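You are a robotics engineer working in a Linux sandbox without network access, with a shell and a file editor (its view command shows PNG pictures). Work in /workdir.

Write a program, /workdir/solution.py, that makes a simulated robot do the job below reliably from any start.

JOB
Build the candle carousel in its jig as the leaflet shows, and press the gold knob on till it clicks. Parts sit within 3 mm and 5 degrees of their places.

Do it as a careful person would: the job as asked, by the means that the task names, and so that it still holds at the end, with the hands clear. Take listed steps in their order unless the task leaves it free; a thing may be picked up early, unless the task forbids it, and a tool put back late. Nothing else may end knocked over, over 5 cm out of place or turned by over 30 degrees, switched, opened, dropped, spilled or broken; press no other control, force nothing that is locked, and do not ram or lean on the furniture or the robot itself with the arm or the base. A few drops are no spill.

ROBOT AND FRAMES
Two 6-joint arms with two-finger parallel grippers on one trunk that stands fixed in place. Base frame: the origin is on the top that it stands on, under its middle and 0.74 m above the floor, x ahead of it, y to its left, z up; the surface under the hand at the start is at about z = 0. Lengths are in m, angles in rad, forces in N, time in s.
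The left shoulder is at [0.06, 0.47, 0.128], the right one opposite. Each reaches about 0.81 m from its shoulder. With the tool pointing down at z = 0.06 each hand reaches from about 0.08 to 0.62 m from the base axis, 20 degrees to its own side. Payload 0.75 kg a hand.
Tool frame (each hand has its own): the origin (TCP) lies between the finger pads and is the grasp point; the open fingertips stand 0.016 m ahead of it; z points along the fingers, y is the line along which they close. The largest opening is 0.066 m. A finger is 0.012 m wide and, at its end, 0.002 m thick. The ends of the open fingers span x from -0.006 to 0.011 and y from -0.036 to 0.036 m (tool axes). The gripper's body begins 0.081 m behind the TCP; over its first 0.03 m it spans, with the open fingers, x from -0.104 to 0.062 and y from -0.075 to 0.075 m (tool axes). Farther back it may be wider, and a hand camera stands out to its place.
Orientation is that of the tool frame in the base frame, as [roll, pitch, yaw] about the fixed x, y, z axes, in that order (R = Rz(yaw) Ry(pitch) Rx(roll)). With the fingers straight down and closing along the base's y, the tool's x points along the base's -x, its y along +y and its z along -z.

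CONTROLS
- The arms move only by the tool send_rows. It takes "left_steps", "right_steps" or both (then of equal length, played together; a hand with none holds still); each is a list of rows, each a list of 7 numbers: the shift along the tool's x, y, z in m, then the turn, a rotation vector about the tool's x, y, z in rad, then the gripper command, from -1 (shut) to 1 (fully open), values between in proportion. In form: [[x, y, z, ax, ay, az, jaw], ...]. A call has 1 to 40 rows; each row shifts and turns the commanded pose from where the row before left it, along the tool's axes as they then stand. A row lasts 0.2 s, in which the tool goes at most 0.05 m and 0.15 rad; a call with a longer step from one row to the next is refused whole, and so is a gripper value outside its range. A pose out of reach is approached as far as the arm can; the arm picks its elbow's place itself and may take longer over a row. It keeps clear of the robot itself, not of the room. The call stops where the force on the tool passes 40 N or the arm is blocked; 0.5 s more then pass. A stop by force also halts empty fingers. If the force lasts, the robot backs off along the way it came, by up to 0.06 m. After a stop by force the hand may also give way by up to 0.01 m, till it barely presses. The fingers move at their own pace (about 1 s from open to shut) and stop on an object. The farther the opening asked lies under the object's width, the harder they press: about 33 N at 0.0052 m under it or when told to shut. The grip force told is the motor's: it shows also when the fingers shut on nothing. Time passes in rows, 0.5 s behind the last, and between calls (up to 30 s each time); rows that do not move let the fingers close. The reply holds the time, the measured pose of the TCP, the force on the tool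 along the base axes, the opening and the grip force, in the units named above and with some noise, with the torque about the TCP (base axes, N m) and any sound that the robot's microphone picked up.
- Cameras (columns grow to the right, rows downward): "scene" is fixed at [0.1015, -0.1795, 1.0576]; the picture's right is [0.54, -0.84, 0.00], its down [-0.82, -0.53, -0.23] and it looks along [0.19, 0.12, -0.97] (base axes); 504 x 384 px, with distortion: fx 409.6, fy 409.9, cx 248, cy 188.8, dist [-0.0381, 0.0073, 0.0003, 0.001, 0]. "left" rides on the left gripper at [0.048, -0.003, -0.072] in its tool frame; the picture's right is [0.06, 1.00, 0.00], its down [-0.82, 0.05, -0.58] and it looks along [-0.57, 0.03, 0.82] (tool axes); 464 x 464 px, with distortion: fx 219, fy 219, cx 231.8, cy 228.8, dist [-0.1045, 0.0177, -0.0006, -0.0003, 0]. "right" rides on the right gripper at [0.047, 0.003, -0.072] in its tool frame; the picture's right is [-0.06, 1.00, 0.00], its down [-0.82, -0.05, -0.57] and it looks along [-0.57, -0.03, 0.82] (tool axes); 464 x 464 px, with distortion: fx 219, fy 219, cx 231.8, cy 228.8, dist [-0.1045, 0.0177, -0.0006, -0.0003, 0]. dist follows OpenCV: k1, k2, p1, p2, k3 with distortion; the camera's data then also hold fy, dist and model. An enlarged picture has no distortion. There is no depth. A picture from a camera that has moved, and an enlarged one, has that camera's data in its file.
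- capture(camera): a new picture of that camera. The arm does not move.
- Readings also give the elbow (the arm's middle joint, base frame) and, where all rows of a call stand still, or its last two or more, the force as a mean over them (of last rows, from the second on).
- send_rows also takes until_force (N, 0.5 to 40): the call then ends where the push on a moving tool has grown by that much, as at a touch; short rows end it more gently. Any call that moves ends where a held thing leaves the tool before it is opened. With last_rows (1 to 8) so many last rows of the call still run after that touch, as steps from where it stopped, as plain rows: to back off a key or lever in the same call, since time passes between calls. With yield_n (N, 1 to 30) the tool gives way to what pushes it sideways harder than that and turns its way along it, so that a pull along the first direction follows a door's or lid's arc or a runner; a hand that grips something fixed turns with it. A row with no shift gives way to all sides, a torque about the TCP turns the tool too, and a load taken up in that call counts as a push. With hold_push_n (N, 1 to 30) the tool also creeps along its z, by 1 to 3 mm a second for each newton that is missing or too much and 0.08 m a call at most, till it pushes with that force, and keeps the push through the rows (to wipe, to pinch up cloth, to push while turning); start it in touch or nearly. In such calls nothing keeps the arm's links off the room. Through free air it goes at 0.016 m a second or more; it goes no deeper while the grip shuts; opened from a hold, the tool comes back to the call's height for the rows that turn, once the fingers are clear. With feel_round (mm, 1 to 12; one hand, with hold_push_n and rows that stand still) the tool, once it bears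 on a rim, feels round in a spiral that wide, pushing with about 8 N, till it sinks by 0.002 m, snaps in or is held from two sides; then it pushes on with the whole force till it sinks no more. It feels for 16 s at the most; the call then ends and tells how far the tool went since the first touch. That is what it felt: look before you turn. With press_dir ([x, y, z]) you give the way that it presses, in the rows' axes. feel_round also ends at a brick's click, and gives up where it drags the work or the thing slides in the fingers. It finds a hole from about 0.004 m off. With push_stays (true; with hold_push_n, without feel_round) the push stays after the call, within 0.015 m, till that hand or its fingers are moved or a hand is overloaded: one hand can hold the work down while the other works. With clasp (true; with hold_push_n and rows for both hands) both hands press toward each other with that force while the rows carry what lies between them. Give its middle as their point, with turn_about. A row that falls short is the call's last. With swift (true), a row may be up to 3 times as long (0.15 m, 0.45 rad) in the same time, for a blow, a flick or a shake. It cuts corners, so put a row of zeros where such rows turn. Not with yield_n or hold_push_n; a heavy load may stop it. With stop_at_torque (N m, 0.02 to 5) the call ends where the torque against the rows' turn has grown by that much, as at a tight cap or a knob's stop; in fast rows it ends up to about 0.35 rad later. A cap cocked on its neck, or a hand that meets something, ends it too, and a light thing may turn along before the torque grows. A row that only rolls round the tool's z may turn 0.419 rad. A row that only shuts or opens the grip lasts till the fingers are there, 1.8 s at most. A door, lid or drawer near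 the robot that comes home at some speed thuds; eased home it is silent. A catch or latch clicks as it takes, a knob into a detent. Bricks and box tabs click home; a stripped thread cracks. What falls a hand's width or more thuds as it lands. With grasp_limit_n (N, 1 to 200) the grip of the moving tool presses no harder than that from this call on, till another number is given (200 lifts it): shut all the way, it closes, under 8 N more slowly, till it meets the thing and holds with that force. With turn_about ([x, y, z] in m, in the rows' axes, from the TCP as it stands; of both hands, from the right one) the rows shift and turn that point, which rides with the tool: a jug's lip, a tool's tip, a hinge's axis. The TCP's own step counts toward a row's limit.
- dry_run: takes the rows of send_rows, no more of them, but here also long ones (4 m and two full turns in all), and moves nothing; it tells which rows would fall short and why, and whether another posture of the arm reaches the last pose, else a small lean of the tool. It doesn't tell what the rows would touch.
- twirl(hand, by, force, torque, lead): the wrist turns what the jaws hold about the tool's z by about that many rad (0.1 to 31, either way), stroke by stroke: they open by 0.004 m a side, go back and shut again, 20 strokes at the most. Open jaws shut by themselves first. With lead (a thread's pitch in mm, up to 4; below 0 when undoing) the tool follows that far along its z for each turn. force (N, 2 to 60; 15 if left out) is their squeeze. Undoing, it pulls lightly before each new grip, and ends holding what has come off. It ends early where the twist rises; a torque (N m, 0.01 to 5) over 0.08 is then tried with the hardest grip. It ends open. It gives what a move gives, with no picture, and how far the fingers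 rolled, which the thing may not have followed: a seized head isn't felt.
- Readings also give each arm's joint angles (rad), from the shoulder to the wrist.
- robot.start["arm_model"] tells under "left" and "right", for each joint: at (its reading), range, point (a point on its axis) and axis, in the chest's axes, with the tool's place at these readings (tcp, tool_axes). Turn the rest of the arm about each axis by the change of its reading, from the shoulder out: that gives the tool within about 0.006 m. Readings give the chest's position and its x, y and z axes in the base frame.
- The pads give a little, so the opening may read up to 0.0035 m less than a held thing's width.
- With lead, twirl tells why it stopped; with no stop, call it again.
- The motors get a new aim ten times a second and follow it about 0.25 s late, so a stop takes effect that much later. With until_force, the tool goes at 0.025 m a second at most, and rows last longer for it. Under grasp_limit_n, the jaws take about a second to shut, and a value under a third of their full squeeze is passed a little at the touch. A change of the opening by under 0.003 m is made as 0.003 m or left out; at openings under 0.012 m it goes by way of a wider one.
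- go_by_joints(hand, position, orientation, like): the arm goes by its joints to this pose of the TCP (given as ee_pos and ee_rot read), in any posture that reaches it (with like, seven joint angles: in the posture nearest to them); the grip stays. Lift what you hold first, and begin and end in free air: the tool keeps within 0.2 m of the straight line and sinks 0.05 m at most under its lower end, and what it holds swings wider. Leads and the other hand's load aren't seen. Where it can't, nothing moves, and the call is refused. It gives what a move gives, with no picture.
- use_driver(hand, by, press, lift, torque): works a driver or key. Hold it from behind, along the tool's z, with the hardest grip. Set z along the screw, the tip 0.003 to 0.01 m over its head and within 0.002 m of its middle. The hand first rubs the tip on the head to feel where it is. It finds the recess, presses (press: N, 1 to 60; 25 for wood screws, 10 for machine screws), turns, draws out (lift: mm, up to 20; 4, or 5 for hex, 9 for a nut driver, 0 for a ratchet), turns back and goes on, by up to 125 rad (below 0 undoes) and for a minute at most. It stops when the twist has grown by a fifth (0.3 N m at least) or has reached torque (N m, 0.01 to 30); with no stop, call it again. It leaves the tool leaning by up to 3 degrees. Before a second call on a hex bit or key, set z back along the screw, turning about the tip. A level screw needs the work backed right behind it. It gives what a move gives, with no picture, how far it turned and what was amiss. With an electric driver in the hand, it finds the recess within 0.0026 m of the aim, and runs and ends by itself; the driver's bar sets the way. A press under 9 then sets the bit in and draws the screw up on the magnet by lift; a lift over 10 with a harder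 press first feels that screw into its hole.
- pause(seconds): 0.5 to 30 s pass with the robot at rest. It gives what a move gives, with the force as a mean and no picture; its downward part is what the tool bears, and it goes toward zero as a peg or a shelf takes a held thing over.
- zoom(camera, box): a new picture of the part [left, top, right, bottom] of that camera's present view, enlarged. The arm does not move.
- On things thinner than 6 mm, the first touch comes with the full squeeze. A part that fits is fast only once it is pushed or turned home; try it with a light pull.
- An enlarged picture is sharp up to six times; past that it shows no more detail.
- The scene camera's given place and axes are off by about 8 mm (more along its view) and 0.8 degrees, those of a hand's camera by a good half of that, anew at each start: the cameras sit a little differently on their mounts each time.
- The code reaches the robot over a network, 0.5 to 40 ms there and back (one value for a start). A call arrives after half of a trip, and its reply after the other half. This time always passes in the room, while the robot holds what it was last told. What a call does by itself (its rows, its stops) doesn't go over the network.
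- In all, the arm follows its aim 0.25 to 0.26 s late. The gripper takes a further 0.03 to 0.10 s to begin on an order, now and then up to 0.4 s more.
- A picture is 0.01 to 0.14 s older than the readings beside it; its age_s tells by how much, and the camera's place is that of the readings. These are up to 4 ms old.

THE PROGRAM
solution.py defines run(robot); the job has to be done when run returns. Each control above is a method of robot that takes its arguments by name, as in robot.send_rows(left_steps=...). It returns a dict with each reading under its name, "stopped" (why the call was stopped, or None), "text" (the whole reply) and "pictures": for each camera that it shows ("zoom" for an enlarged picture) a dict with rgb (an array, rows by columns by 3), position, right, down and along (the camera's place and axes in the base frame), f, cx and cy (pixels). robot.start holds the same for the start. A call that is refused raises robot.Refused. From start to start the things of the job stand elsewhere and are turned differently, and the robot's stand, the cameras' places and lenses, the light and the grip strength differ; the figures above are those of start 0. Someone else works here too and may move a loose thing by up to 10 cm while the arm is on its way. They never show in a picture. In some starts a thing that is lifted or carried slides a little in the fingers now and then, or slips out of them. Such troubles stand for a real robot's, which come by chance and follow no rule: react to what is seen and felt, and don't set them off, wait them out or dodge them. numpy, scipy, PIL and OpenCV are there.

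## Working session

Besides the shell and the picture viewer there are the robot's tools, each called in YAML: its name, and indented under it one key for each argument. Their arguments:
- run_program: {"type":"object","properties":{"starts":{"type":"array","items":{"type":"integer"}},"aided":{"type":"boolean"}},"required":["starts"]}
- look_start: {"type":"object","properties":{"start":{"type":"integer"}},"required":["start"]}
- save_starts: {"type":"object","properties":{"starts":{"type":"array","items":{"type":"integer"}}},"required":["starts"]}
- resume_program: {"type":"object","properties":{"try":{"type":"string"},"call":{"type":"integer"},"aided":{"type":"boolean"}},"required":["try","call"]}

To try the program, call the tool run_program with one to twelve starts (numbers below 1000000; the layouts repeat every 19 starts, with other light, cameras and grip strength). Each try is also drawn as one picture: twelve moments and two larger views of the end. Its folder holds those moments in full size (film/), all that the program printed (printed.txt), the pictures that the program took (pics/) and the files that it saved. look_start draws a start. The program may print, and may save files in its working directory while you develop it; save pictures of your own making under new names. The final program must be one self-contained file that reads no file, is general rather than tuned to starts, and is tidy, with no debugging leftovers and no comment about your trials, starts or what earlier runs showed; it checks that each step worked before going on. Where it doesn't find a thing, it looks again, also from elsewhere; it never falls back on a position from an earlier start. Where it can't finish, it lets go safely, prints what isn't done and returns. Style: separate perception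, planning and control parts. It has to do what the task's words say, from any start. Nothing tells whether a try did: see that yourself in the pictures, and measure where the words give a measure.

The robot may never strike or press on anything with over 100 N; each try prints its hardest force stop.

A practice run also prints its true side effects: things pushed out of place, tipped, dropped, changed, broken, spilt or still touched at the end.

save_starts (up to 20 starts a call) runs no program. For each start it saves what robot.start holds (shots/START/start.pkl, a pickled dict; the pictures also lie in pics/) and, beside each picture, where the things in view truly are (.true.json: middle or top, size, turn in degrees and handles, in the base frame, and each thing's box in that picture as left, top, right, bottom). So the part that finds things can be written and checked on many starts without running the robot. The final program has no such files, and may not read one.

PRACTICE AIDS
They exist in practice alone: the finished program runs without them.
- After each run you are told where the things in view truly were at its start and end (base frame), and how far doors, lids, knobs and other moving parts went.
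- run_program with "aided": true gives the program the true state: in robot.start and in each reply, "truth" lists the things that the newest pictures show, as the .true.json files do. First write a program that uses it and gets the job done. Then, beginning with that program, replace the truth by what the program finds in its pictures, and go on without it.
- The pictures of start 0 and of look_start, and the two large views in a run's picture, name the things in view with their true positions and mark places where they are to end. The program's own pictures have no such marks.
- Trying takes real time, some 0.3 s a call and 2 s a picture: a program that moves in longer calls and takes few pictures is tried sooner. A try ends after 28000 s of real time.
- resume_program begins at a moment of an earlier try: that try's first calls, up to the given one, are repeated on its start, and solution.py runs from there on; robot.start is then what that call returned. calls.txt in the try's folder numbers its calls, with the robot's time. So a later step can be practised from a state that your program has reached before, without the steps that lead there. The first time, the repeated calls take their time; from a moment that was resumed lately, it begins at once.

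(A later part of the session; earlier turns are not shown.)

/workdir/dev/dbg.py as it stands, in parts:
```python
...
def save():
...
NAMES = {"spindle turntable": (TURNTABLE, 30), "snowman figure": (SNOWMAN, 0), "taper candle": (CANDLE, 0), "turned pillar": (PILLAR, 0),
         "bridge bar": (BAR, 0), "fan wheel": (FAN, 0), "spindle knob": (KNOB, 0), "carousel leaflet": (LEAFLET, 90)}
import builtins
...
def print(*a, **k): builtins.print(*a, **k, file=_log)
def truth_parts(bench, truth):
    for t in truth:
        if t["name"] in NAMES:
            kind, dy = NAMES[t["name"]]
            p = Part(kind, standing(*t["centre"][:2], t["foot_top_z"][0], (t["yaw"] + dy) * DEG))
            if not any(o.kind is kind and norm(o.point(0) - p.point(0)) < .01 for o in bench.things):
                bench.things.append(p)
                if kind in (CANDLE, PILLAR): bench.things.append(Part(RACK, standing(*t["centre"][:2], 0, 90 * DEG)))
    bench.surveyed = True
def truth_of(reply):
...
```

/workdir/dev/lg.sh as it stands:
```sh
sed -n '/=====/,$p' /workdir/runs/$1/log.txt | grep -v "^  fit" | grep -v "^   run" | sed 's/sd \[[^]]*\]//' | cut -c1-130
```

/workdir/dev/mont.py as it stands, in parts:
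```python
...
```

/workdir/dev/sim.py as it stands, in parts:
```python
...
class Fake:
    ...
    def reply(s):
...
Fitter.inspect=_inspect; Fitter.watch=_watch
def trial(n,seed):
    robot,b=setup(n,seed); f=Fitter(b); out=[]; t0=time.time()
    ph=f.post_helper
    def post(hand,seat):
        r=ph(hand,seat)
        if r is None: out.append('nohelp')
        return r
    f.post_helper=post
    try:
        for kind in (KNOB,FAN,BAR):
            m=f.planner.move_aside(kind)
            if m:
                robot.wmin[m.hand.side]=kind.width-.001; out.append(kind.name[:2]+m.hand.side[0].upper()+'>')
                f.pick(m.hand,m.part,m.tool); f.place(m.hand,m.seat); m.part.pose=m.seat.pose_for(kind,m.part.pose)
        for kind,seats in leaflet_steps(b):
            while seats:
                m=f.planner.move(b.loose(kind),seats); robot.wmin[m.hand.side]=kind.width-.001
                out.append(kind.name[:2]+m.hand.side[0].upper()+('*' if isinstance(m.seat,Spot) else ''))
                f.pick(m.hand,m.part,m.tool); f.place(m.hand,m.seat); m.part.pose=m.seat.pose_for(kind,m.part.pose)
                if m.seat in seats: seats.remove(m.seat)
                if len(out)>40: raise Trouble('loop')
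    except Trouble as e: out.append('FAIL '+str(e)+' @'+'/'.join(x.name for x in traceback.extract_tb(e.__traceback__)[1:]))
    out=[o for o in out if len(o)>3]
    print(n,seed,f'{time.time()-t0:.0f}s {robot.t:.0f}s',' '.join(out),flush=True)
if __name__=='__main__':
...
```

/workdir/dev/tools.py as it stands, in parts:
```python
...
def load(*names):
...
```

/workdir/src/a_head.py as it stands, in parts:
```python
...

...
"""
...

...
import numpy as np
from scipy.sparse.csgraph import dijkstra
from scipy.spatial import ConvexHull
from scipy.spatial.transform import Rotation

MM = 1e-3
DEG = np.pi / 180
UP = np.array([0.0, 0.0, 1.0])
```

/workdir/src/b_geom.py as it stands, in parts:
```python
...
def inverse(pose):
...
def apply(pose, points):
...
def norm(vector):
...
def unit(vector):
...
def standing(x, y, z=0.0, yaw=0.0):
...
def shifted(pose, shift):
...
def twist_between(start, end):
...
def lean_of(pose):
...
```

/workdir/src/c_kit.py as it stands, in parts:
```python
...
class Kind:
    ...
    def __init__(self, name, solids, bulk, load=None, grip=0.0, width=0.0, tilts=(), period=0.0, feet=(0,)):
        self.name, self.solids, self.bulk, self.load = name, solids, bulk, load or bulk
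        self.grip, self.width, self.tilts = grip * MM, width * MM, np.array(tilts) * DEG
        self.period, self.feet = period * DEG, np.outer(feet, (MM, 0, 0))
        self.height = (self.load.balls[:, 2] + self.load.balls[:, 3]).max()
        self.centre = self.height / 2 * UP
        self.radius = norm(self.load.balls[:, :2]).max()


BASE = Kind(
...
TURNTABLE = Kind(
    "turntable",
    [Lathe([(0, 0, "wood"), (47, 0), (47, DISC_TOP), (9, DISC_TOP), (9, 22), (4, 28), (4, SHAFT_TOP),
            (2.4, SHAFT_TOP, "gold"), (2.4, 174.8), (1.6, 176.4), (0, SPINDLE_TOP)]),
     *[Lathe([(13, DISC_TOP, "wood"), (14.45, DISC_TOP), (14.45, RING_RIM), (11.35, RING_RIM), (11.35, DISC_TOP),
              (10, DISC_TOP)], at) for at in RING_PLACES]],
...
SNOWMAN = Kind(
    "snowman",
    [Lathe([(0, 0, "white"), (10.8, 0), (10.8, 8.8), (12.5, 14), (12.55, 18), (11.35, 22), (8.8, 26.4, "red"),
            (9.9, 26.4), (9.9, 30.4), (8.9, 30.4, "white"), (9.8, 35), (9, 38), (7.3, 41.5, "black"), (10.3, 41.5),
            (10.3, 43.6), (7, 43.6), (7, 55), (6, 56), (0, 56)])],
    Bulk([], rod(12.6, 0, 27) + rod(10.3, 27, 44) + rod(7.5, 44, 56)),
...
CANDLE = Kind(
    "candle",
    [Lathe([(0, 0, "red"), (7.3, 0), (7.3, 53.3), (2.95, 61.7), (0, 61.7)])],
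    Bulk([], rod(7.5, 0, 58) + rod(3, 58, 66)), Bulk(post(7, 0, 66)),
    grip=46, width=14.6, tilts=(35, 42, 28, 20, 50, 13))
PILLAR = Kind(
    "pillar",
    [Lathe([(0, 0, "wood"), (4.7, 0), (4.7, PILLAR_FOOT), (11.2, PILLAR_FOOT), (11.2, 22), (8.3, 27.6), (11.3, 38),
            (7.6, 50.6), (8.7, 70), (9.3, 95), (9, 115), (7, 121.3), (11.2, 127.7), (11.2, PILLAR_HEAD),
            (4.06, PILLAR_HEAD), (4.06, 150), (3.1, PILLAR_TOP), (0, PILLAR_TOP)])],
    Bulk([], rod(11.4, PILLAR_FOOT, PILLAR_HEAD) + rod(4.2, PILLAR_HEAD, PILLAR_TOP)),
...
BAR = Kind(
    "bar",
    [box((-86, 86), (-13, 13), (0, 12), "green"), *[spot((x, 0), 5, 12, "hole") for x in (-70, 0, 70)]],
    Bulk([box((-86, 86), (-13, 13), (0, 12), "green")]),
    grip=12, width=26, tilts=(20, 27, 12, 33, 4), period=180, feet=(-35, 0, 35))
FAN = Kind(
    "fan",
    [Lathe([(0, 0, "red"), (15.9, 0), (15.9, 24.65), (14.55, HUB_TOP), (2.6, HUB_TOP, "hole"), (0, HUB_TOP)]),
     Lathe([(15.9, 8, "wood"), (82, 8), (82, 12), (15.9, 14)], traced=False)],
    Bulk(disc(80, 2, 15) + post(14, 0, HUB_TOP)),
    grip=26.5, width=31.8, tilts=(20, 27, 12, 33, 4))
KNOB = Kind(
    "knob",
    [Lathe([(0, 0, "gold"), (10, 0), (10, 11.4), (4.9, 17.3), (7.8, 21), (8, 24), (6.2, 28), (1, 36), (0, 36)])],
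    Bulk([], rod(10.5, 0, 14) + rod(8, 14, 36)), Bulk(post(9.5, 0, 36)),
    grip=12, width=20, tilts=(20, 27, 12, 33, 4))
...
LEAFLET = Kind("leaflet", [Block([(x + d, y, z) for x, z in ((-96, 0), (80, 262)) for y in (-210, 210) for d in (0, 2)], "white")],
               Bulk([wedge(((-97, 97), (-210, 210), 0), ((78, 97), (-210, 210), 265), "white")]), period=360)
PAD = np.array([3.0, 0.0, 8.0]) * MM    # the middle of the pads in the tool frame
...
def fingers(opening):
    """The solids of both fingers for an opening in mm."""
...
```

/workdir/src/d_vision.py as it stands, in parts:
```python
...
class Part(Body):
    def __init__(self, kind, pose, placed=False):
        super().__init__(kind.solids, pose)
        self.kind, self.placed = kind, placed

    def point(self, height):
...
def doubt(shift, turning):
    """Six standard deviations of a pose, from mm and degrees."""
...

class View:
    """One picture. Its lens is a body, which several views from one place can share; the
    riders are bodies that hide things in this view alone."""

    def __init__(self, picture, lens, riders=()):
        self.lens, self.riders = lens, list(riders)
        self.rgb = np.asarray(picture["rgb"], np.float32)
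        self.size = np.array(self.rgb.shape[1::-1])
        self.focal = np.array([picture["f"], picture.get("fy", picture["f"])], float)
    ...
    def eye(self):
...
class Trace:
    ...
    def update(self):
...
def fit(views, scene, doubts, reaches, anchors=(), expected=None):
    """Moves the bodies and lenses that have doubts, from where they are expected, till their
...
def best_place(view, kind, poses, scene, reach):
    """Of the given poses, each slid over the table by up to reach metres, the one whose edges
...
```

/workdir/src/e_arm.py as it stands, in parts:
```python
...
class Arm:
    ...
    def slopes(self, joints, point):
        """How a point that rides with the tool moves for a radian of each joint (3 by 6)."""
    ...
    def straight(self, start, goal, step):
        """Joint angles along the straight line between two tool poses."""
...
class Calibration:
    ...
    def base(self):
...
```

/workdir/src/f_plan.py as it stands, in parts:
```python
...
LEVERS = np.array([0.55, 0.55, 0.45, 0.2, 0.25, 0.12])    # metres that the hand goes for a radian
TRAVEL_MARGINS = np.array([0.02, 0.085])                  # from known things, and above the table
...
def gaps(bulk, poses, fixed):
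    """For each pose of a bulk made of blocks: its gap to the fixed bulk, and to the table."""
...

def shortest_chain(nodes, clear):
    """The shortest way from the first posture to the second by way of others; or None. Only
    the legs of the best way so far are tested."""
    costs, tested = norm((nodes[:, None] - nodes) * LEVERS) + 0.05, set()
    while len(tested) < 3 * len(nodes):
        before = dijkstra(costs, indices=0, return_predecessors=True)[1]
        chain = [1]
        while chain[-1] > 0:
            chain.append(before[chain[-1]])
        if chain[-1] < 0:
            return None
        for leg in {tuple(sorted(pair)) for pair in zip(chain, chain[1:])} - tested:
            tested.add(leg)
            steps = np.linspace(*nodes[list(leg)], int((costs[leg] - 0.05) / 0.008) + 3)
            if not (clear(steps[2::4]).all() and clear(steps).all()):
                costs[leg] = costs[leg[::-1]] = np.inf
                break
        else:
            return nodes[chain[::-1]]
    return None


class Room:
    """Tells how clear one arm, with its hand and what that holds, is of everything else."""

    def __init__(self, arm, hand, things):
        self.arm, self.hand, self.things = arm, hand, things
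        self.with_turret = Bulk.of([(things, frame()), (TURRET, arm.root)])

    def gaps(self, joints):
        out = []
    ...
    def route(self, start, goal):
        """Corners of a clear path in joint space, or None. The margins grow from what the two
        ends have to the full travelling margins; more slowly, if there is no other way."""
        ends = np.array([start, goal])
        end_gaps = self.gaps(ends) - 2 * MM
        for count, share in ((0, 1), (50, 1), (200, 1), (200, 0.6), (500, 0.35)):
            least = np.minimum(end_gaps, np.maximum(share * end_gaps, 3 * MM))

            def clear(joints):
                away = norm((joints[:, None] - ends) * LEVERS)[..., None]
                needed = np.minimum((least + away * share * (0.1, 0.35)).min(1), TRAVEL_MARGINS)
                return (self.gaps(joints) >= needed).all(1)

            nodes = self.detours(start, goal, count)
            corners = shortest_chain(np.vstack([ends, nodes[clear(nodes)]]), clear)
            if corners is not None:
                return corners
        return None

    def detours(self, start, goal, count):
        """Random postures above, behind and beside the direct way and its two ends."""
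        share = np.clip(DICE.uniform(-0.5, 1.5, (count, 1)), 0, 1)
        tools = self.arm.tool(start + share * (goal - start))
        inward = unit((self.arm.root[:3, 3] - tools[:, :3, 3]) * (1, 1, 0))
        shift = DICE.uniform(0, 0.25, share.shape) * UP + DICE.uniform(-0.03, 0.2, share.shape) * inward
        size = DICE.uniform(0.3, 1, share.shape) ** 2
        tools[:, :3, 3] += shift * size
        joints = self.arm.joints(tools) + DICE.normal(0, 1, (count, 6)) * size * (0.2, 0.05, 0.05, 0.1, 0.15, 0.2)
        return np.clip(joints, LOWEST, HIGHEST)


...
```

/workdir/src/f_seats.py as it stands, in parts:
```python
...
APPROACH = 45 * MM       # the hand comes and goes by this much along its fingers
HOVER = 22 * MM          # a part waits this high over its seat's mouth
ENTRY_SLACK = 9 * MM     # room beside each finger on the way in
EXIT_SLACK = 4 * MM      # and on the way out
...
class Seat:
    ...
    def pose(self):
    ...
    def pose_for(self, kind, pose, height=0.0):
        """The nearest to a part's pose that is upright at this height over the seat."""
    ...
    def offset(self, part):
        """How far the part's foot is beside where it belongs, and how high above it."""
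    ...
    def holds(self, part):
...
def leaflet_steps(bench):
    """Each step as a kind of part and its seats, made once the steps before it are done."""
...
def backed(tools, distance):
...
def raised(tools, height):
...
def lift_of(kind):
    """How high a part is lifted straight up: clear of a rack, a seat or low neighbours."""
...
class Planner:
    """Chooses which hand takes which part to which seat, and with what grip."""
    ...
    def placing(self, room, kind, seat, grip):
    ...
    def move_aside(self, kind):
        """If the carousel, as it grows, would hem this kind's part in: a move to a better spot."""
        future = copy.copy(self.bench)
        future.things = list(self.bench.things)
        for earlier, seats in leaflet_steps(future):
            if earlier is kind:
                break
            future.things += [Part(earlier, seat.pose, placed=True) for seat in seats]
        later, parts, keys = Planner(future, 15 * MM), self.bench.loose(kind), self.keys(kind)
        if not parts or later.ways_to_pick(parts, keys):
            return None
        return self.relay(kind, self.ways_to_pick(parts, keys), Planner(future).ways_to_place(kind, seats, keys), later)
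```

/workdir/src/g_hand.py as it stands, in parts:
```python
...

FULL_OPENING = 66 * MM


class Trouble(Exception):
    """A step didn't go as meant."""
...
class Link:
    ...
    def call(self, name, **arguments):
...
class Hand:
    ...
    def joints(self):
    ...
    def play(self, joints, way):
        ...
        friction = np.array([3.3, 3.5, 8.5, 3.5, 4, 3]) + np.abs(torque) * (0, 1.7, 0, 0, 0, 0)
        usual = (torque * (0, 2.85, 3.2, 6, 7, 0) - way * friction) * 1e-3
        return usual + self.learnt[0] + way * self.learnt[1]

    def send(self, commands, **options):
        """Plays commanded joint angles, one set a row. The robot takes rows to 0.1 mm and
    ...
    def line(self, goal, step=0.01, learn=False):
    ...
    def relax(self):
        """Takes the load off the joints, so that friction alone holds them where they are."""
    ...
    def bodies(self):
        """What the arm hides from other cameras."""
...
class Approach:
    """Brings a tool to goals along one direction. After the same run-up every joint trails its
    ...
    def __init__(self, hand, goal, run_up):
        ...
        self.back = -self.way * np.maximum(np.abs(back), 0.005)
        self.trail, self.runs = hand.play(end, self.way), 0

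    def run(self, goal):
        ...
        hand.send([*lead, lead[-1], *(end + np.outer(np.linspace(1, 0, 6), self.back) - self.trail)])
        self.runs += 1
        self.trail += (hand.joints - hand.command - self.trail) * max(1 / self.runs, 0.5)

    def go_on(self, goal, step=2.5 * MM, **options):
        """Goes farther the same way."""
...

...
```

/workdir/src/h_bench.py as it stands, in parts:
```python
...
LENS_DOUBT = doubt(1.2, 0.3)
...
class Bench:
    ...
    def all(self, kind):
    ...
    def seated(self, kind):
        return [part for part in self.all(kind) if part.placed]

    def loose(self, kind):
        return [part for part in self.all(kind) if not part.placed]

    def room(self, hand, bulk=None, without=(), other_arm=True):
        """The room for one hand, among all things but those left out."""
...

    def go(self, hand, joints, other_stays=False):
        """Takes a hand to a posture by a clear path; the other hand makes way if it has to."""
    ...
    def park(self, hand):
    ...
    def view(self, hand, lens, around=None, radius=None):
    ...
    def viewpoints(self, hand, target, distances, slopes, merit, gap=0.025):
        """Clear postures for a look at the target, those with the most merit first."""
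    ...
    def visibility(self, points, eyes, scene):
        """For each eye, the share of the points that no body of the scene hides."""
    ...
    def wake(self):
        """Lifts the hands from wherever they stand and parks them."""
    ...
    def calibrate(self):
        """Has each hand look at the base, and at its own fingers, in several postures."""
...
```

```bash
cd /workdir; python3 - <<'EOF'
s=open('src/f_plan.py').read()
a=s.index('def shortest_chain');b=s.index('class Room:')
s=s[:a]+'''def clear_stretch(start, end, clear):
    """Postures in small steps from the start toward the end, as far as they are clear; and
    whether that is all the way."""
    steps = np.linspace(start, end, int(norm((end - start) * LEVERS) / 0.007) + 2)[1:]
    for first in range(0, len(steps), 16):
        good = clear(steps[first:first + 16])
        if not good.all():
            return steps[:first + good.argmin()], False
    return steps, True


def join(ends, targets, clear):
    """Grows a tree from each end, in turn toward a target and toward the other tree, till they
    meet. Gives the postures from the first end to the second, or None."""
    ways = [[[end]] for end in ends]

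    def grow(tree, target):
        way = tree[norm((np.array([way[-1] for way in tree]) - target) * LEVERS).argmin()]
        steps, whole = clear_stretch(way[-1], target, clear)
        for step in [*steps[1:-1:3], *steps[-1:]] if whole else steps[1:-1:3]:
            way = way + [step]
            tree.append(way)
        return way, whole

    for count, target in enumerate(targets):
        own = grow(ways[count % 2], target)[0]
        other, met = grow(ways[1 - count % 2], own[-1])
        if met:
            return (own + other[-2::-1])[::-1 if count % 2 else 1]
    return None


def corners_of(way, clear):
    """Cuts a way short wherever that is clear."""
    corners, here = [way[0]], 0
    while here < len(way) - 1:
        ahead = np.unique(np.linspace(here + 1, len(way) - 1, 14).astype(int))[::-1]
        here = next((k for k in ahead[:-1] if clear_stretch(way[here], way[k], clear)[1]), here + 1)
        corners.append(way[here])
    return corners


'''+s[b:]
a=s.index('        for count, share in ((0, 1)');b=s.index('    def detours(')
s=s[:a]+'''        for share, count in ((1, 150), (0.6, 250), (0.3, 500)):
            least = np.minimum(end_gaps, np.maximum(share * end_gaps, 3 * MM))

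            def clear(joints):
                away = norm((joints[:, None] - ends) * LEVERS)[..., None]
                needed = np.minimum((least + away * share * (0.1, 0.35)).min(1), TRAVEL_MARGINS)
                return (self.gaps(joints) >= needed).all(1)

            way = join(ends, [goal, *self.detours(start, goal, count)], clear)
            if way is not None:
                return np.array(corners_of(way, clear))
        return None

'''+s[b:]
s=s.replace("DICE.uniform(0.3, 1, share.shape) ** 2","DICE.uniform(0.2, 1, share.shape)")
open('src/f_plan.py','w').write(s)
s=open('src/a_head.py').read().replace("from scipy.sparse.csgraph import dijkstra\n","")
open('src/a_head.py','w').write(s)
s=open('dev/sim.py').read()
s=s.replace("def trial(n,seed):","""_r=Room.route; ST=[]
def _route(s,a,b):
    t=time.time(); r=_r(s,a,b); ST.append((time.time()-t,0 if r is None else len(r))); return r
Room.route=_route
def trial(n,seed):
    ST.clear()""").replace("{robot.t:.0f}s'","{robot.t:.0f}s r{np.sum(ST,0)[0]:.0f}/{np.max(ST,0)[0]:.0f}s c{np.mean(ST,0)[1]:.1f}/{np.max(ST,0)[1]:.0f}'")
open('dev/sim.py','w').write(s)
EOF
cd dev; export OMP_NUM_THREADS=1 OPENBLAS_NUM_THREADS=1; (timeout 570 python3 sim.py {0,2,4,6,8,10,12,14,16,18}{:0,:1} > /tmp/a.txt 2>&1 & timeout 570 python3 sim.py {1,3,5,7,9,11,13,15,17}{:0,:1} > /tmp/b.txt 2>&1; wait); cat /tmp/a.txt /tmp/b.txt | cut -c1-200 | paste - -
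```

```text
0 0 8s 527s r4/2s c3.1/5 baL*	0 1 8s 528s r2/0s c3.4/5 baL*
2 0 7s 517s r3/1s c3.2/5 knL*	2 1 7s 505s r3/1s c3.4/7 knL*
4 0 5s 529s r1/0s c3.2/5 	4 1 5s 527s r2/0s c3.2/5 
6 0 6s 509s r2/0s c3.3/6 	6 1 6s 479s r2/0s c3.3/6 
8 0 6s 532s r2/0s c3.2/5 knR*	8 1 9s 521s r4/1s c3.3/7 knR*
10 0 11s 545s r6/2s c3.2/6 knR*	10 1 7s 529s r3/1s c3.3/6 knR*
12 0 11s 562s r7/2s c3.4/6 knR>	12 1 10s 502s r4/1s c3.6/8 
14 0 8s 543s r3/1s c3.3/7 knR*	14 1 8s 561s r4/1s c3.6/8 knR*
16 0 7s 560s r2/0s c3.3/6 knR*	16 1 6s 540s r2/0s c3.2/5 knR*
18 0 8s 538s r4/1s c3.1/6 	18 1 8s 529s r2/0s c3.2/5 baL*
1 0 9s 571s r4/1s c3.4/5 caR* knR*	1 1 10s 509s r5/2s c3.4/6 knL*
3 0 6s 525s r2/0s c3.5/6 knR*	3 1 9s 541s r4/2s c3.3/5 knR*
5 0 6s 496s r2/1s c3.2/6 	5 1 6s 498s r2/0s c3.2/6 
7 0 7s 555s r3/1s c3.3/7 knR>	7 1 6s 536s r2/0s c3.3/5 knR>
9 0 8s 536s r3/0s c3.2/6 knL>	9 1 8s 545s r3/0s c3.2/5 knL>
11 0 10s 582s r4/2s c3.1/5 knR> baL*	11 1 7s 526s r2/0s c3.3/5 baL*
13 0 9s 611s r3/0s c3.2/6 knR> baL>	13 1 9s 586s r4/2s c3.3/6 knR> baL>
15 0 8s 598s r3/1s c3.2/7 knR> baL*	15 1 6s 569s r2/0s c3.1/4 baL*
17 0 6s 516s r2/0s c3.3/7 knR*	17 1 9s 555s r3/0s c3.5/9 knR*
```

```bash
cd /workdir; cat > src/j_fit.py <<'EOF'
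# ======================================================================================
# Assembly: taking one part to its seat
# ======================================================================================

IN_HAND = doubt(3, 3)
SEATED = {TURNTABLE: doubt((0.4, 0.4, 0.3), (0.6, 0.6, 5)), PILLAR: doubt((0.5, 0.5, 0.3), 0.6)}
RUN_UP = 14 * MM
SEEN = 0.3    # the least support of a part that counts as seen


class Missing(Trouble):
    """A part isn't where it was thought to be."""

    def __init__(self, part):
        super().__init__(f"the {part.kind.name} isn't where it was")
        self.part = part


class Fitter:
    """Picks parts up and sets them into their seats, checking each move by eye."""

    def __init__(self, bench):
        self.bench, self.planner = bench, Planner(bench)

    def make(self, move):
        self.pick(move.hand, move.part, move.tool)
        self.place(move.hand, move.seat)

    def inspect(self, hand, part, reach=12 * MM):
        """Fits a loose part in the hand's pictures."""
        bench, kind, lens, before = self.bench, part.kind, hand.lens(), part.pose
        views = [bench.view(hand, lens), bench.view(hand, lens, apply(before, kind.centre), kind.size + reach / 2)]
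        part.pose = best_place(views[0], kind, [before], [t for t in bench.things if t is not part], reach)[0]
        doubts = {part: resting_doubt(part)}
        fit(views[:1], bench.things, doubts, (8, 5), expected={part: before})
        fit(views, bench.things, doubts, (6, 4, 3, 2), expected={part: before})
        if part.support < SEEN:
            part.pose = before
            raise Missing(part)

    def pick(self, hand, part, tool):
        """Grips a loose part and lifts it. The first look is from above its top, as it may have been moved."""
        bench, kind, grip = self.bench, part.kind, inverse(part.pose) @ tool
        hand.asked_opening = min(kind.width + 2 * ENTRY_SLACK, FULL_OPENING)
        rise = max(kind.height + 25 * MM - backed(tool, APPROACH)[2, 3], 25 * MM)
        bench.go(hand, hand.arm.joints(raised(backed(tool, APPROACH), rise)))
        self.inspect(hand, part)
        hand.line(backed(part.pose @ grip, APPROACH))
        approach = Approach(hand, part.pose @ grip, -RUN_UP * tool[:3, 2])
        self.inspect(hand, part, 6 * MM)
        approach.run(backed(part.pose @ grip, 20 * MM))
        self.inspect(hand, part, 4 * MM)
        approach.go_on(part.pose @ grip, 5 * MM)
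        if approach.miss(part.pose @ grip, [PAD]) > 1.2 * MM:
            approach.settle(part.pose @ grip, [PAD], 1.2 * MM, 3)
        print("reached", twist_between(part.pose @ grip, hand.tool) / doubt(1, 1))
        if norm(twist_between(part.pose @ grip, hand.tool)[:3]) > 4 * MM:
            raise Trouble(f"the fingers don't get round the {kind.name}")
        hand.relax()
        hand.grip(0.0)
        print("gripped", kind.name, hand.side, hand.opening)
        if not -4.5 * MM < hand.opening - kind.width < 2.5 * MM:
            raise Trouble(f"the grip on the {kind.name} is wrong")
        hand.held, hand.in_hand, part.seat = part, inverse(hand.tool) @ part.pose, None
        hand.line(raised(hand.tool, lift_of(kind)), 8 * MM)
        self.watch(hand)

    def observe(self, part, hands, seat=None):
        """Fits a part in the hands' pictures; with a seat also its carriers and the cameras' places."""
        bench = self.bench
        lenses = {hand: hand.lens() for hand in hands if hand}
        doubts, anchors = {part: IN_HAND}, []
        expected = {part: part.pose}
        if seat and not isinstance(seat, Spot):
            doubts.update({lens: LENS_DOUBT for lens in lenses.values()})
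            expected.update({lens: lens.pose for lens in lenses.values()})
            for carrier in seat.carriers if part.kind is not BAR else [*seat.carriers, *bench.seated(TURNTABLE)]:
                if carrier is not bench.base:
                    doubts[carrier], expected[carrier] = SEATED[carrier.kind], carrier.seat.pose_for(carrier.kind, carrier.pose)
            anchors = [bench.base]
        radius = min(part.kind.radius, 0.03) + 0.02 if part.kind is not BAR else 0.1
        wide = [bench.view(hand, lens) for hand, lens in lenses.items()]
        close = [bench.view(hand, lens, part.point(0.005), radius) for hand, lens in lenses.items()]
        fit(wide, bench.things, doubts, (10, 6, 4), anchors, expected)
        fit(wide + close, bench.things, doubts, (6, 4, 3, 2), anchors, expected)
        bench.reseat()
        if seat:
            print("watch", apply(inverse(seat.pose), part.point(0)) / MM, "lean", part.pose[:2, 2] / DEG, f"{part.support:.2f}",
                  "sd", np.sqrt(np.diag(part.spread)) / doubt(1, 1), hands[0].link.reply[hands[0].side + "_ft_force"], hands[0].opening)

    def watch(self, hand, seat=None, helper=None):
        """Finds how the held part sits in the fingers."""
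        part, tool = hand.held, hand.tool
        part.pose = tool @ hand.in_hand
        self.observe(part, [hand, helper], seat)
        hand.in_hand = inverse(tool) @ part.pose

    def post_helper(self, hand, seat):
        """Puts the other hand where its camera sees the seat's mouth from the side; None if it can't."""
        bench, helper = self.bench, self.bench.other(hand)
        target = apply(seat.pose, seat.gates[-1, 0] * UP)
        own = unit((hand.arm.lens(hand.joints)[:3, 3] - target)[:2])
        points = target + np.array([(0, 0, 3), (8, 0, 8), (-8, 0, 8), (0, 8, 8), (0, -8, 8), (0, 0, 30)]) * MM
        scene = [thing for thing in bench.things if thing not in (hand.held, *seat.carriers)] + hand.bodies()

        def merit(joints):
            eyes = helper.arm.lens(joints)[:, :3, 3]
            across = np.abs(unit((eyes - target)[:, :2]) @ (own[1], -own[0]))
            return (3 * bench.visibility(points, eyes, scene) + across - 5 * norm(eyes - target)
                    - unit(eyes - target)[:, 2] - 0.15 * norm((joints - helper.joints) * LEVERS))

        helper.asked_opening = FULL_OPENING
        for joints in bench.viewpoints(helper, target, (0.14, 0.36), (8, 45), merit, gap=0.04)[:3]:
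            try:
                bench.go(helper, joints, other_stays=True)
                return helper
            except Trouble:
                continue
        return None

    def holding(self, hand, seat, height):
        """The tool pose that holds the part upright at a height over its seat."""
        return seat.pose_for(hand.held.kind, hand.tool @ hand.in_hand, height) @ inverse(hand.in_hand)

    def place(self, hand, seat):
        """Carries the held part to its seat, lowers it in, lets go and checks that it sits."""
        bench, part, kind = self.bench, hand.held, hand.held.kind
        merit, tool = self.planner.placing(self.planner.room(hand, kind, EXIT_SLACK), kind, seat, inverse(hand.in_hand))
        if merit == -np.inf:
            raise Trouble(f"the {kind.name} can't be seated with this grip")
        bench.go(hand, hand.arm.joints(raised(tool, seat.mouth + HOVER)))
        part.pose = hand.tool @ hand.in_hand
        helper = None if isinstance(seat, Spot) else self.post_helper(hand, seat)
        approach = Approach(hand, self.holding(hand, seat, seat.mouth), RUN_UP * UP)
        approach.run(self.holding(hand, seat, seat.mouth + 12 * MM))
        self.watch(hand, seat, helper)
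        for height, play in seat.gates:
            self.pass_gate(hand, seat, helper, approach, height, play)
        self.seat_home(hand, seat, helper, approach)
        hand.relax()
        hand.grip(kind.width + 2 * EXIT_SLACK)
        hand.held = None
        hand.line(backed(hand.tool, APPROACH), 8 * MM)
        self.observe(part, [hand, helper], seat)
        if isinstance(seat, Spot):
            part.pose = seat.pose_for(kind, part.pose)
        elif seat.holds(part) and part.support > SEEN:
            part.seat = seat
        else:
            raise Trouble(f"the {kind.name} doesn't sit right")

    def pass_gate(self, hand, seat, helper, approach, height, play):
        """Lines the part up just above a gate and lowers it through."""
        part = hand.held
        for attempt in range(8):
            above = self.holding(hand, seat, height + 3 * MM)
            if attempt or height == seat.mouth:
                approach.settle(above, apply(hand.in_hand, part.kind.feet), 0.7 * play)
            else:
                approach.go_on(above)
            self.watch(hand, seat, helper)
            if seat.offset(part)[0] > play * (1 + attempt / 4):
                continue
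            if height == 0:
                return
            print("enter", height / MM)
            approach.go_on(self.holding(hand, seat, height - 4 * MM))
            self.watch(hand, seat, helper)
            if seat.offset(part)[1] < height - 1.5 * MM:
                return
        raise Trouble(f"the {part.kind.name} doesn't go in")

    def seat_home(self, hand, seat, helper, approach):
        """Lowers the part the rest of the way; the knob is pressed till it clicks."""
        part = hand.held
        hand.heard = ""
        for force in (2, 5, 9, 14, 19, 24, 28) if part.kind is KNOB else (2, 5, 8):
            approach.go_on(self.holding(hand, seat, 0.0), push=force)
            self.watch(hand, seat, helper)
            print("pushed", force, [line for line in hand.heard.split("\n") if "lick" in line or "ound" in line])
            if "click" in hand.heard if part.kind is KNOB and not isinstance(seat, Spot) else seat.offset(part)[1] < 1.2 * MM:
                return
        raise Trouble(f"the {part.kind.name} doesn't go home")
EOF
cat > src/k_job.py <<'EOF'
# ======================================================================================
# Assembly: the whole job
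# ======================================================================================

class Job:
    def __init__(self, robot):
        self.bench = Bench(robot)
        self.scout, self.fitter = Scout(self.bench), Fitter(self.bench)

    def next_step(self):
        """The first kind of part that has empty seats, and those seats; or None."""
        for kind, seats in leaflet_steps(self.bench):
            taken = [part.seat.pose[:3, 3] for part in self.bench.seated(kind)]
            empty = [seat for seat in seats if all(norm(seat.pose[:3, 3] - place) > 0.01 for place in taken)]
            if empty:
                return kind, empty
        return None

    def build(self):
        bench, planner = self.bench, self.fitter.planner
        bench.wake()
        bench.calibrate()
        self.scout.survey()
        to_judge, troubles = [KNOB, FAN, BAR], 0
        while step := self.next_step():
            try:
                move = planner.move_aside(to_judge.pop(0)) if to_judge else planner.move(bench.loose(step[0]), step[1])
                if move:
                    print("=====", move.part.kind.name, move.hand.side, 180 - lean_of(move.tool) / DEG, type(move.seat).__name__, bench.link.reply["t"])
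                    self.fitter.make(move)
            except Missing as missing:
                print("!!!!!", missing)
                self.scout.find_again(missing.part)
        for hand in bench.hands:
            bench.park(hand)
EOF
cat > src/i_scout.py <<'EOF'
class Scout:
    def __init__(self, bench):
        self.bench = bench
EOF
cat > dev/x3.py <<'EOF'
def _survey(s):
    b=s.bench; n=len(b.things)
    for cam in ("scene","left","right"): truth_parts(b,truth_of(b.link.call("capture",camera=cam)))
    b.things.append(Part(LEAFLET,standing(.67,b.base.pose[1,3])))
def _again(s,part):
    b=s.bench; b.things.remove(part)
    for h in b.hands: b.park(h)
    truth_parts(b,[t for t in truth_of(b.link.call("capture",camera="scene")) if NAMES.get(t["name"],[0])[0] is part.kind])
Scout.survey,Scout.find_again=_survey,_again
def run(robot):
    j=Job(robot)
    try: j.build()
    except Exception as e:
        import traceback; print(traceback.format_exc()[-700:])
    finally: save()
EOF
python3 - <<'EOF'
s=open('dev/dbg.py').read()
s=s.replace(''', "carousel leaflet": (LEAFLET, 90)}''','}')
s=s.replace('''            if not any(o.kind is kind and norm(o.point(0) - p.point(0)) < .01''','''            p.pose=shifted(p.pose,bench.base.point(0)-(.33,round((bench.base.point(0)[1]-.02)/.05)*.05+.02,0))
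            if not any(o.kind is kind and norm(o.point(0) - p.point(0)) < .012''')
s=s.replace('standing(*t["centre"][:2], 0, 90 * DEG)','standing(*p.pose[:2,3], 0, 90 * DEG)')
open('dev/dbg.py','w').write(s)

s=open('src/d_vision.py').read()
s=s.replace('''    def __init__(self, kind, pose, placed=False):
        super().__init__(kind.solids, pose)
        self.kind, self.placed = kind, placed''','''    def __init__(self, kind, pose, seat=None):
        super().__init__(kind.solids, pose)
        self.kind, self.seat = kind, seat''')
s=s.replace('''class View:''','''def resting_doubt(part):
    """How a loose part's pose may be off: racks and the bar's rest lift and tip their parts."""
    if part.kind is BAR:
        return doubt((12, 12, 4), (4, 4, 8))
    if part.kind in (CANDLE, PILLAR):
        return doubt((12, 12, 2), 1.5)
    return doubt((12, 12, 1), (0.4, 0.4, 8))


class View:''',1)
open('src/d_vision.py','w').write(s)
s=open('src/c_kit.py').read()
s=s.replace("        self.radius = norm(self.load.balls[:, :2]).max()\n","        self.radius = norm(self.load.balls[:, :2]).max()\n        self.size = 1.1 * np.hypot(self.radius, self.height / 2)\n")
open('src/c_kit.py','w').write(s)
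s=open('src/f_seats.py').read().replace("Part(earlier, seat.pose, placed=True)","Part(earlier, seat.pose, seat)")
open('src/f_seats.py','w').write(s)
s=open('src/h_bench.py').read().replace("if part.placed]","if part.seat]").replace("if not part.placed]","if not part.seat]")
s=s.replace('''    def room(self, hand, bulk''','''    def reseat(self):
        """Lets the snowmen follow the turntable, which spins freely."""
        for part in self.seated(SNOWMAN):
            part.pose = part.seat.pose_for(SNOWMAN, part.pose)

    def room(self, hand, bulk''')
open('src/h_bench.py','w').write(s)

s=open('src/g_hand.py').read()
a=s.index('    def go_on(self')
s=s[:a]+'''    def go_on(self, goal, step=2.5 * MM, push=0):
        """Goes farther the same way, and then pushes on with about that many newtons."""
        hand = self.hand
        commands = hand.arm.straight(hand.tool, goal, step) - self.trail
        strain = COMPLIANCE * (-self.along @ hand.arm.slopes(hand.joints, apply(hand.tool, PAD)))
        pushes = np.linspace(self.push, push, int(abs(push - self.push) / 2) + 2)[1:] if push or self.push else []
        hand.send([*(commands + self.push * strain), *(commands[-1] + np.outer(pushes, strain))])
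        self.push = push

    def miss(self, goal, points):
        """How far, across the approach, points of the tool frame are from where the goal has them."""
        return norm(np.cross(apply(self.hand.tool, points) - apply(goal, points), self.along)).max()

    def settle(self, goal, points, tolerance, tries=6):
        for _ in range(tries):
            self.run(goal)
            print("   run", (apply(self.hand.tool, points) - apply(goal, points)).mean(0) / MM, twist_between(goal, self.hand.tool)[3:] / DEG)
            if self.miss(goal, points) < tolerance:
                break
'''
s=s.replace("self.trail, self.runs = hand.play(end, self.way), 0","self.trail, self.runs, self.push = hand.play(end, self.way), 0, 0")
s=s.replace("        self.runs += 1\n","        self.runs, self.push = self.runs + 1, 0\n")
s=s.replace("FULL_OPENING = 66 * MM\n","FULL_OPENING = 66 * MM\nCOMPLIANCE = np.array([3, 2.85, 3.2, 6, 7, 7]) * 1e-3    # of the joints, in rad for a N m\n")
s=s.replace("usual = (torque * (0, 2.85, 3.2, 6, 7, 0) - way * friction) * 1e-3","usual = torque * COMPLIANCE - way * friction * 1e-3")
open('src/g_hand.py','w').write(s)
EOF
python3 dev/build.py dbg x3
```

```text
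1893 lines
```

run_program:
  starts: [7,5]
  aided: true

```text
start 7: the program ran to its end; ended at 316 s after 246 calls; force stops 0; side effects: none; picture: runs/018_start7/film.png
truly, at the start (base frame, m): spindle turntable middle [0.39, 0.247, 0.089], turned -72.0 degrees; snowman figure middle [0.133, -0.037, 0.028], turned 124.0 degrees; snowman figure middle [0.173, -0.107, 0.028], turned -123.0 degrees; snowman figure middle [0.206, 0.266, 0.028], turned 128.0 degrees; taper candle middle [0.46, -0.222, 0.038], turned -90.0 degrees; taper candle middle [0.46, -0.277, 0.038], turned -90.0 degrees; taper candle middle [0.46, -0.332, 0.038], turned -90.0 degrees; taper candle middle [0.46, -0.387, 0.038], turned -90.0 degrees; turned pillar middle [0.385, 0.143, 0.082], turned -90.0 degrees; turned pillar middle [0.385, 0.077, 0.082], turned -90.0 degrees; bridge bar middle [0.522, 0.139, 0.006], turned 99.0 degrees; fan wheel middle [0.249, -0.355, 0.013], turned -28.0 degrees; spindle knob middle [0.477, -0.126, 0.018], turned 62.0 degrees; carousel base middle [0.33, -0.08, 0.024], turned -90.0 degrees; ball knob middle [0.352, 0.385, 0.01], turned 0.0 degrees; ball knob middle [0.408, 0.385, 0.01], turned 0.0 degrees
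truly, at the end (base frame, m): spindle turntable middle [0.33, -0.08, 0.115], turned -129.0 degrees; snowman figure middle [0.325, -0.11, 0.062], turned 28.0 degrees; snowman figure middle [0.306, -0.06, 0.062], turned -42.0 degrees; snowman figure middle [0.206, 0.266, 0.028], turned 128.0 degrees; taper candle middle [0.46, -0.222, 0.038], turned -90.0 degrees; taper candle middle [0.46, -0.277, 0.038], turned -90.0 degrees; taper candle middle [0.46, -0.332, 0.038], turned -90.0 degrees; taper candle middle [0.46, -0.387, 0.038], turned -90.0 degrees; turned pillar middle [0.385, 0.143, 0.082], turned -90.0 degrees; turned pillar middle [0.385, 0.077, 0.082], turned -90.0 degrees; bridge bar middle [0.522, 0.139, 0.006], turned 99.0 degrees; fan wheel middle [0.249, -0.355, 0.013], turned -28.0 degrees; spindle knob middle [0.211, 0.089, 0.018], turned 90.0 degrees; carousel base middle [0.33, -0.08, 0.024], turned -90.0 degrees; ball knob middle [0.24, 0.385, 0.01], turned 0.0 degrees; ball knob middle [0.296, 0.385, 0.01], turned 0.0 degrees

start 5: the program ran to its end; ended at 323 s after 216 calls; force stops 0; side effects: carousel snowman0 is still touched; picture: runs/018_start5/film.png
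truly, at the start (base frame, m): spindle turntable middle [0.127, 0.152, 0.089], turned 92.0 degrees; snowman figure middle [0.325, 0.197, 0.028], turned 121.0 degrees; snowman figure middle [0.459, 0.303, 0.028], turned 57.0 degrees; snowman figure middle [0.486, -0.053, 0.028], turned -96.0 degrees; taper candle middle [0.46, -0.122, 0.038], turned -90.0 degrees; taper candle middle [0.46, -0.177, 0.038], turned -90.0 degrees; taper candle middle [0.46, -0.232, 0.038], turned -90.0 degrees; taper candle middle [0.46, -0.287, 0.038], turned -90.0 degrees; turned pillar middle [0.385, 0.243, 0.082], turned -90.0 degrees; turned pillar middle [0.385, 0.177, 0.082], turned -90.0 degrees; bridge bar middle [0.337, 0.375, 0.006], turned 159.0 degrees; fan wheel middle [0.169, -0.207, 0.013], turned 118.0 degrees; spindle knob middle [0.484, 0.158, 0.018], turned 111.0 degrees; carousel base middle [0.33, 0.02, 0.024], turned -90.0 degrees; carousel leaflet middle [0.643, -0.044, 0.133], turned -90.0 degrees; ball knob middle [0.296, 0.485, 0.01], turned 0.0 degrees
truly, at the end (base frame, m): spindle turntable middle [0.33, 0.02, 0.115], turned 37.0 degrees; snowman figure middle [0.329, 0.192, 0.028], turned 121.0 degrees; snowman figure middle [0.342, 0.048, 0.062], turned 73.0 degrees; snowman figure middle [0.299, 0.016, 0.062], turned -39.0 degrees; taper candle middle [0.46, -0.122, 0.038], turned -90.0 degrees; taper candle middle [0.46, -0.177, 0.038], turned -90.0 degrees; taper candle middle [0.46, -0.232, 0.038], turned -90.0 degrees; taper candle middle [0.46, -0.287, 0.038], turned -90.0 degrees; turned pillar middle [0.385, 0.243, 0.082], turned -90.0 degrees; turned pillar middle [0.385, 0.177, 0.082], turned -90.0 degrees; bridge bar middle [0.337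, 0.375, 0.006], turned 159.0 degrees; fan wheel middle [0.169, -0.207, 0.013], turned 118.0 degrees; spindle knob middle [0.484, 0.158, 0.018], turned 111.0 degrees; carousel base middle [0.33, 0.02, 0.024], turned -90.0 degrees; ball knob middle [0.352, 0.485, 0.01], turned 0.0 degrees; ball knob middle [0.296, 0.485, 0.01], turned 0.0 degrees
```

```bash
cd /workdir; for s in 7 5; do sh dev/lg.sh 018_start$s | grep -v "^watch\|^reached\|^pushed" | tr '\n' ' ' | sed 's/=====/\n/g'; done
```

```text
 knob right 20.0 Spot 93.4 gripped knob right 0.0186 
 turntable left 45.0 Seat 126.0 gripped turntable left 0.0065 enter 18.3 
 snowman left 38.0 Seat 175.7 gripped snowman left 0.0195 enter 5.999999999999999 
 snowman right 38.0 Seat 227.8 gripped snowman right 0.0192 enter 5.999999999999999 
 snowman left 45.0 Seat 300.2 Traceback (most recent call last):   File "solution.py", line 1888, in run     try: j.build()          ~~~~~~~^^   File "solution.py", line 1811, in build     self.fitter.make(move)     ~~~~~~~~~~~~~~~~^^^^^^   File "solution.py", line 1622, in make     self.pick(move.hand, move.part, move.tool)     ~~~~~~~~~^^^^^^^^^^^^^^^^^^^^^^^^^^^^^^^^^   File "solution.py", line 1654, in pick     raise Trouble(f"the fingers don't get round the {kind.name}") <run_path>.Trouble: the fingers don't get round the snowman  
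 turntable right 45.0 Seat 117.8 gripped turntable right 0.0067 enter 18.3 
 snowman left 38.0 Seat 164.4 gripped snowman left 0.0194 enter 5.999999999999999 
 snowman left 38.0 Seat 235.1 gripped snowman left 0.0192 enter 5.999999999999999 
 snowman right 45.0 Seat 293.0 Traceback (most recent call last):   File "solution.py", line 1888, in run     try: j.build()          ~~~~~~~^^   File "solution.py", line 1811, in build     self.fitter.make(move)     ~~~~~~~~~~~~~~~~^^^^^^   File "solution.py", line 1622, in make     self.pick(move.hand, move.part, move.tool)     ~~~~~~~~~^^^^^^^^^^^^^^^^^^^^^^^^^^^^^^^^^   File "solution.py", line 1654, in pick     raise Trouble(f"the fingers don't get round the {kind.name}") <run_path>.Trouble: the fingers don't get round the snowman  
```

```bash
cd /workdir; for s in 7 5; do grep -v "^  fit.*\(calib\|study\)" runs/018_start$s/log.txt | tail -n 22 | head -n 10 | cut -c1-150; grep reached runs/018_start$s/log.txt; done; sed -n '/snowman right 38/,/snowman left 45/p' runs/018_start7/log.txt | grep -v "^  fit" | sed 's/sd \[[^]]*\]//' | cut -c1-120; python3 dev/mont.py out/m.png 2 0.7 $(ls runs/018_start7/fit*.jpg | tail -2) $(ls runs/018_start5/fit*.jpg | tail -2)
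```

```text
pushed 5 []
  fit 59 observe: snowman 0.64 [-0.45  0.41  1.13 -1.65  0.03 -2.06]; lens 0.79 [-0.13  0.31  0.28 -0.15  0.07 -0.17]; lens 0.65 [ 0.06 -0.06  1.51  0
watch [0.31 0.13 1.02] lean [-0.25  0.14] 0.64 sd [0.08 0.1  0.05 0.13 0.1  2.76] [3.0, 2.5, -1.8] 0.0282
===== snowman left 45.0 Seat 300.2
  fit 60 inspect: snowman 0.53 [ 0.63 -0.49 -0.25 -0.18 -0.06 -1.38]
  fit 61 inspect: snowman 0.45 [0.24 0.31 0.43 0.14 0.06 9.79]
  fit 62 inspect: snowman 0.61 [ -0.79  -0.5    0.17  -0.04   0.01 -10.55]
reached [ 2.69  2.47 -3.59  0.86 -0.22  0.92]
Traceback (most recent call last):
  File "solution.py", line 1888, in run
reached [-0.14 -0.06  0.34  0.05  0.22 -0.07]
reached [ 0.43 -0.38 -0.34  0.11 -0.12  0.11]
reached [-0.58 -0.41 -0.69 -0.18 -0.09 -0.09]
reached [-1.28  0.01 -0.89 -0.06  0.26  0.08]
reached [ 2.69  2.47 -3.59  0.86 -0.22  0.92]
===== snowman right 45.0 Seat 293.0
  fit 52 inspect: snowman 0.60 [ 0.64 -0.04 -0.08  0.09 -0.06 -4.5 ]
  fit 53 inspect: snowman 0.54 [ -0.29   0.05  -0.2   -0.11   0.08 -10.18]
  fit 54 inspect: snowman 0.33 [  1.98   0.93  -0.06   0.17  -0.   -14.05]
   run [ -3.08 -14.22  15.05] [ 1.43 -0.12 -0.14]
   run [ -2.39 -14.44  12.5 ] [ 1.01 -0.45  0.31]
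   run [ -4.8  -16.76  -8.27] [-0.53 -0.12  0.36]
reached [ -4.81 -16.7   -8.27  -0.53  -0.12   0.36]
Traceback (most recent call last):
  File "solution.py", line 1888, in run
reached [-0.81 -0.59 -0.45  0.03 -0.08  0.06]
reached [ 0.45 -0.11  0.24  0.06  0.04  0.21]
reached [-0.7   0.23 -0.85 -0.25  0.08  0.13]
reached [ -4.81 -16.7   -8.27  -0.53  -0.12   0.36]
===== snowman right 38.0 Seat 227.8
   run [-1.32 -0.01 -0.88] [-0.06  0.26  0.08]
reached [-1.28  0.01 -0.89 -0.06  0.26  0.08]
gripped snowman right 0.0192
watch [-0.89 -0.67 15.59] lean [0.22 1.89] 0.59  [0.5, 0.5, 2.5] 0.0192
   run [ 0.36 -0.    0.16] [-0.1  -0.14 -0.39]
   run [ 0.02 -0.01  0.09] [ 0.07  0.02 -0.13]
watch [ 0.07 -0.06  9.25] lean [-0.42 -0.62] 0.61  [0.6, 0.5, 2.5] 0.0192
enter 5.999999999999999
watch [ 0.83 -0.05  1.98] lean [-0.51  0.33] 0.62  [-0.6, 0.2, 1.6] 0.0192
watch [0.5  0.09 1.5 ] lean [-0.56  0.47] 0.59  [0.4, -0.1, 3.0] 0.0192
pushed 2 []
watch [0.35 0.1  1.02] lean [-0.25 -1.52] 0.62  [-1.0, -2.4, 9.5] 0.0192
pushed 5 []
watch [0.31 0.13 1.02] lean [-0.25  0.14] 0.64  [3.0, 2.5, -1.8] 0.0282
===== snowman left 45.0 Seat 300.2
```

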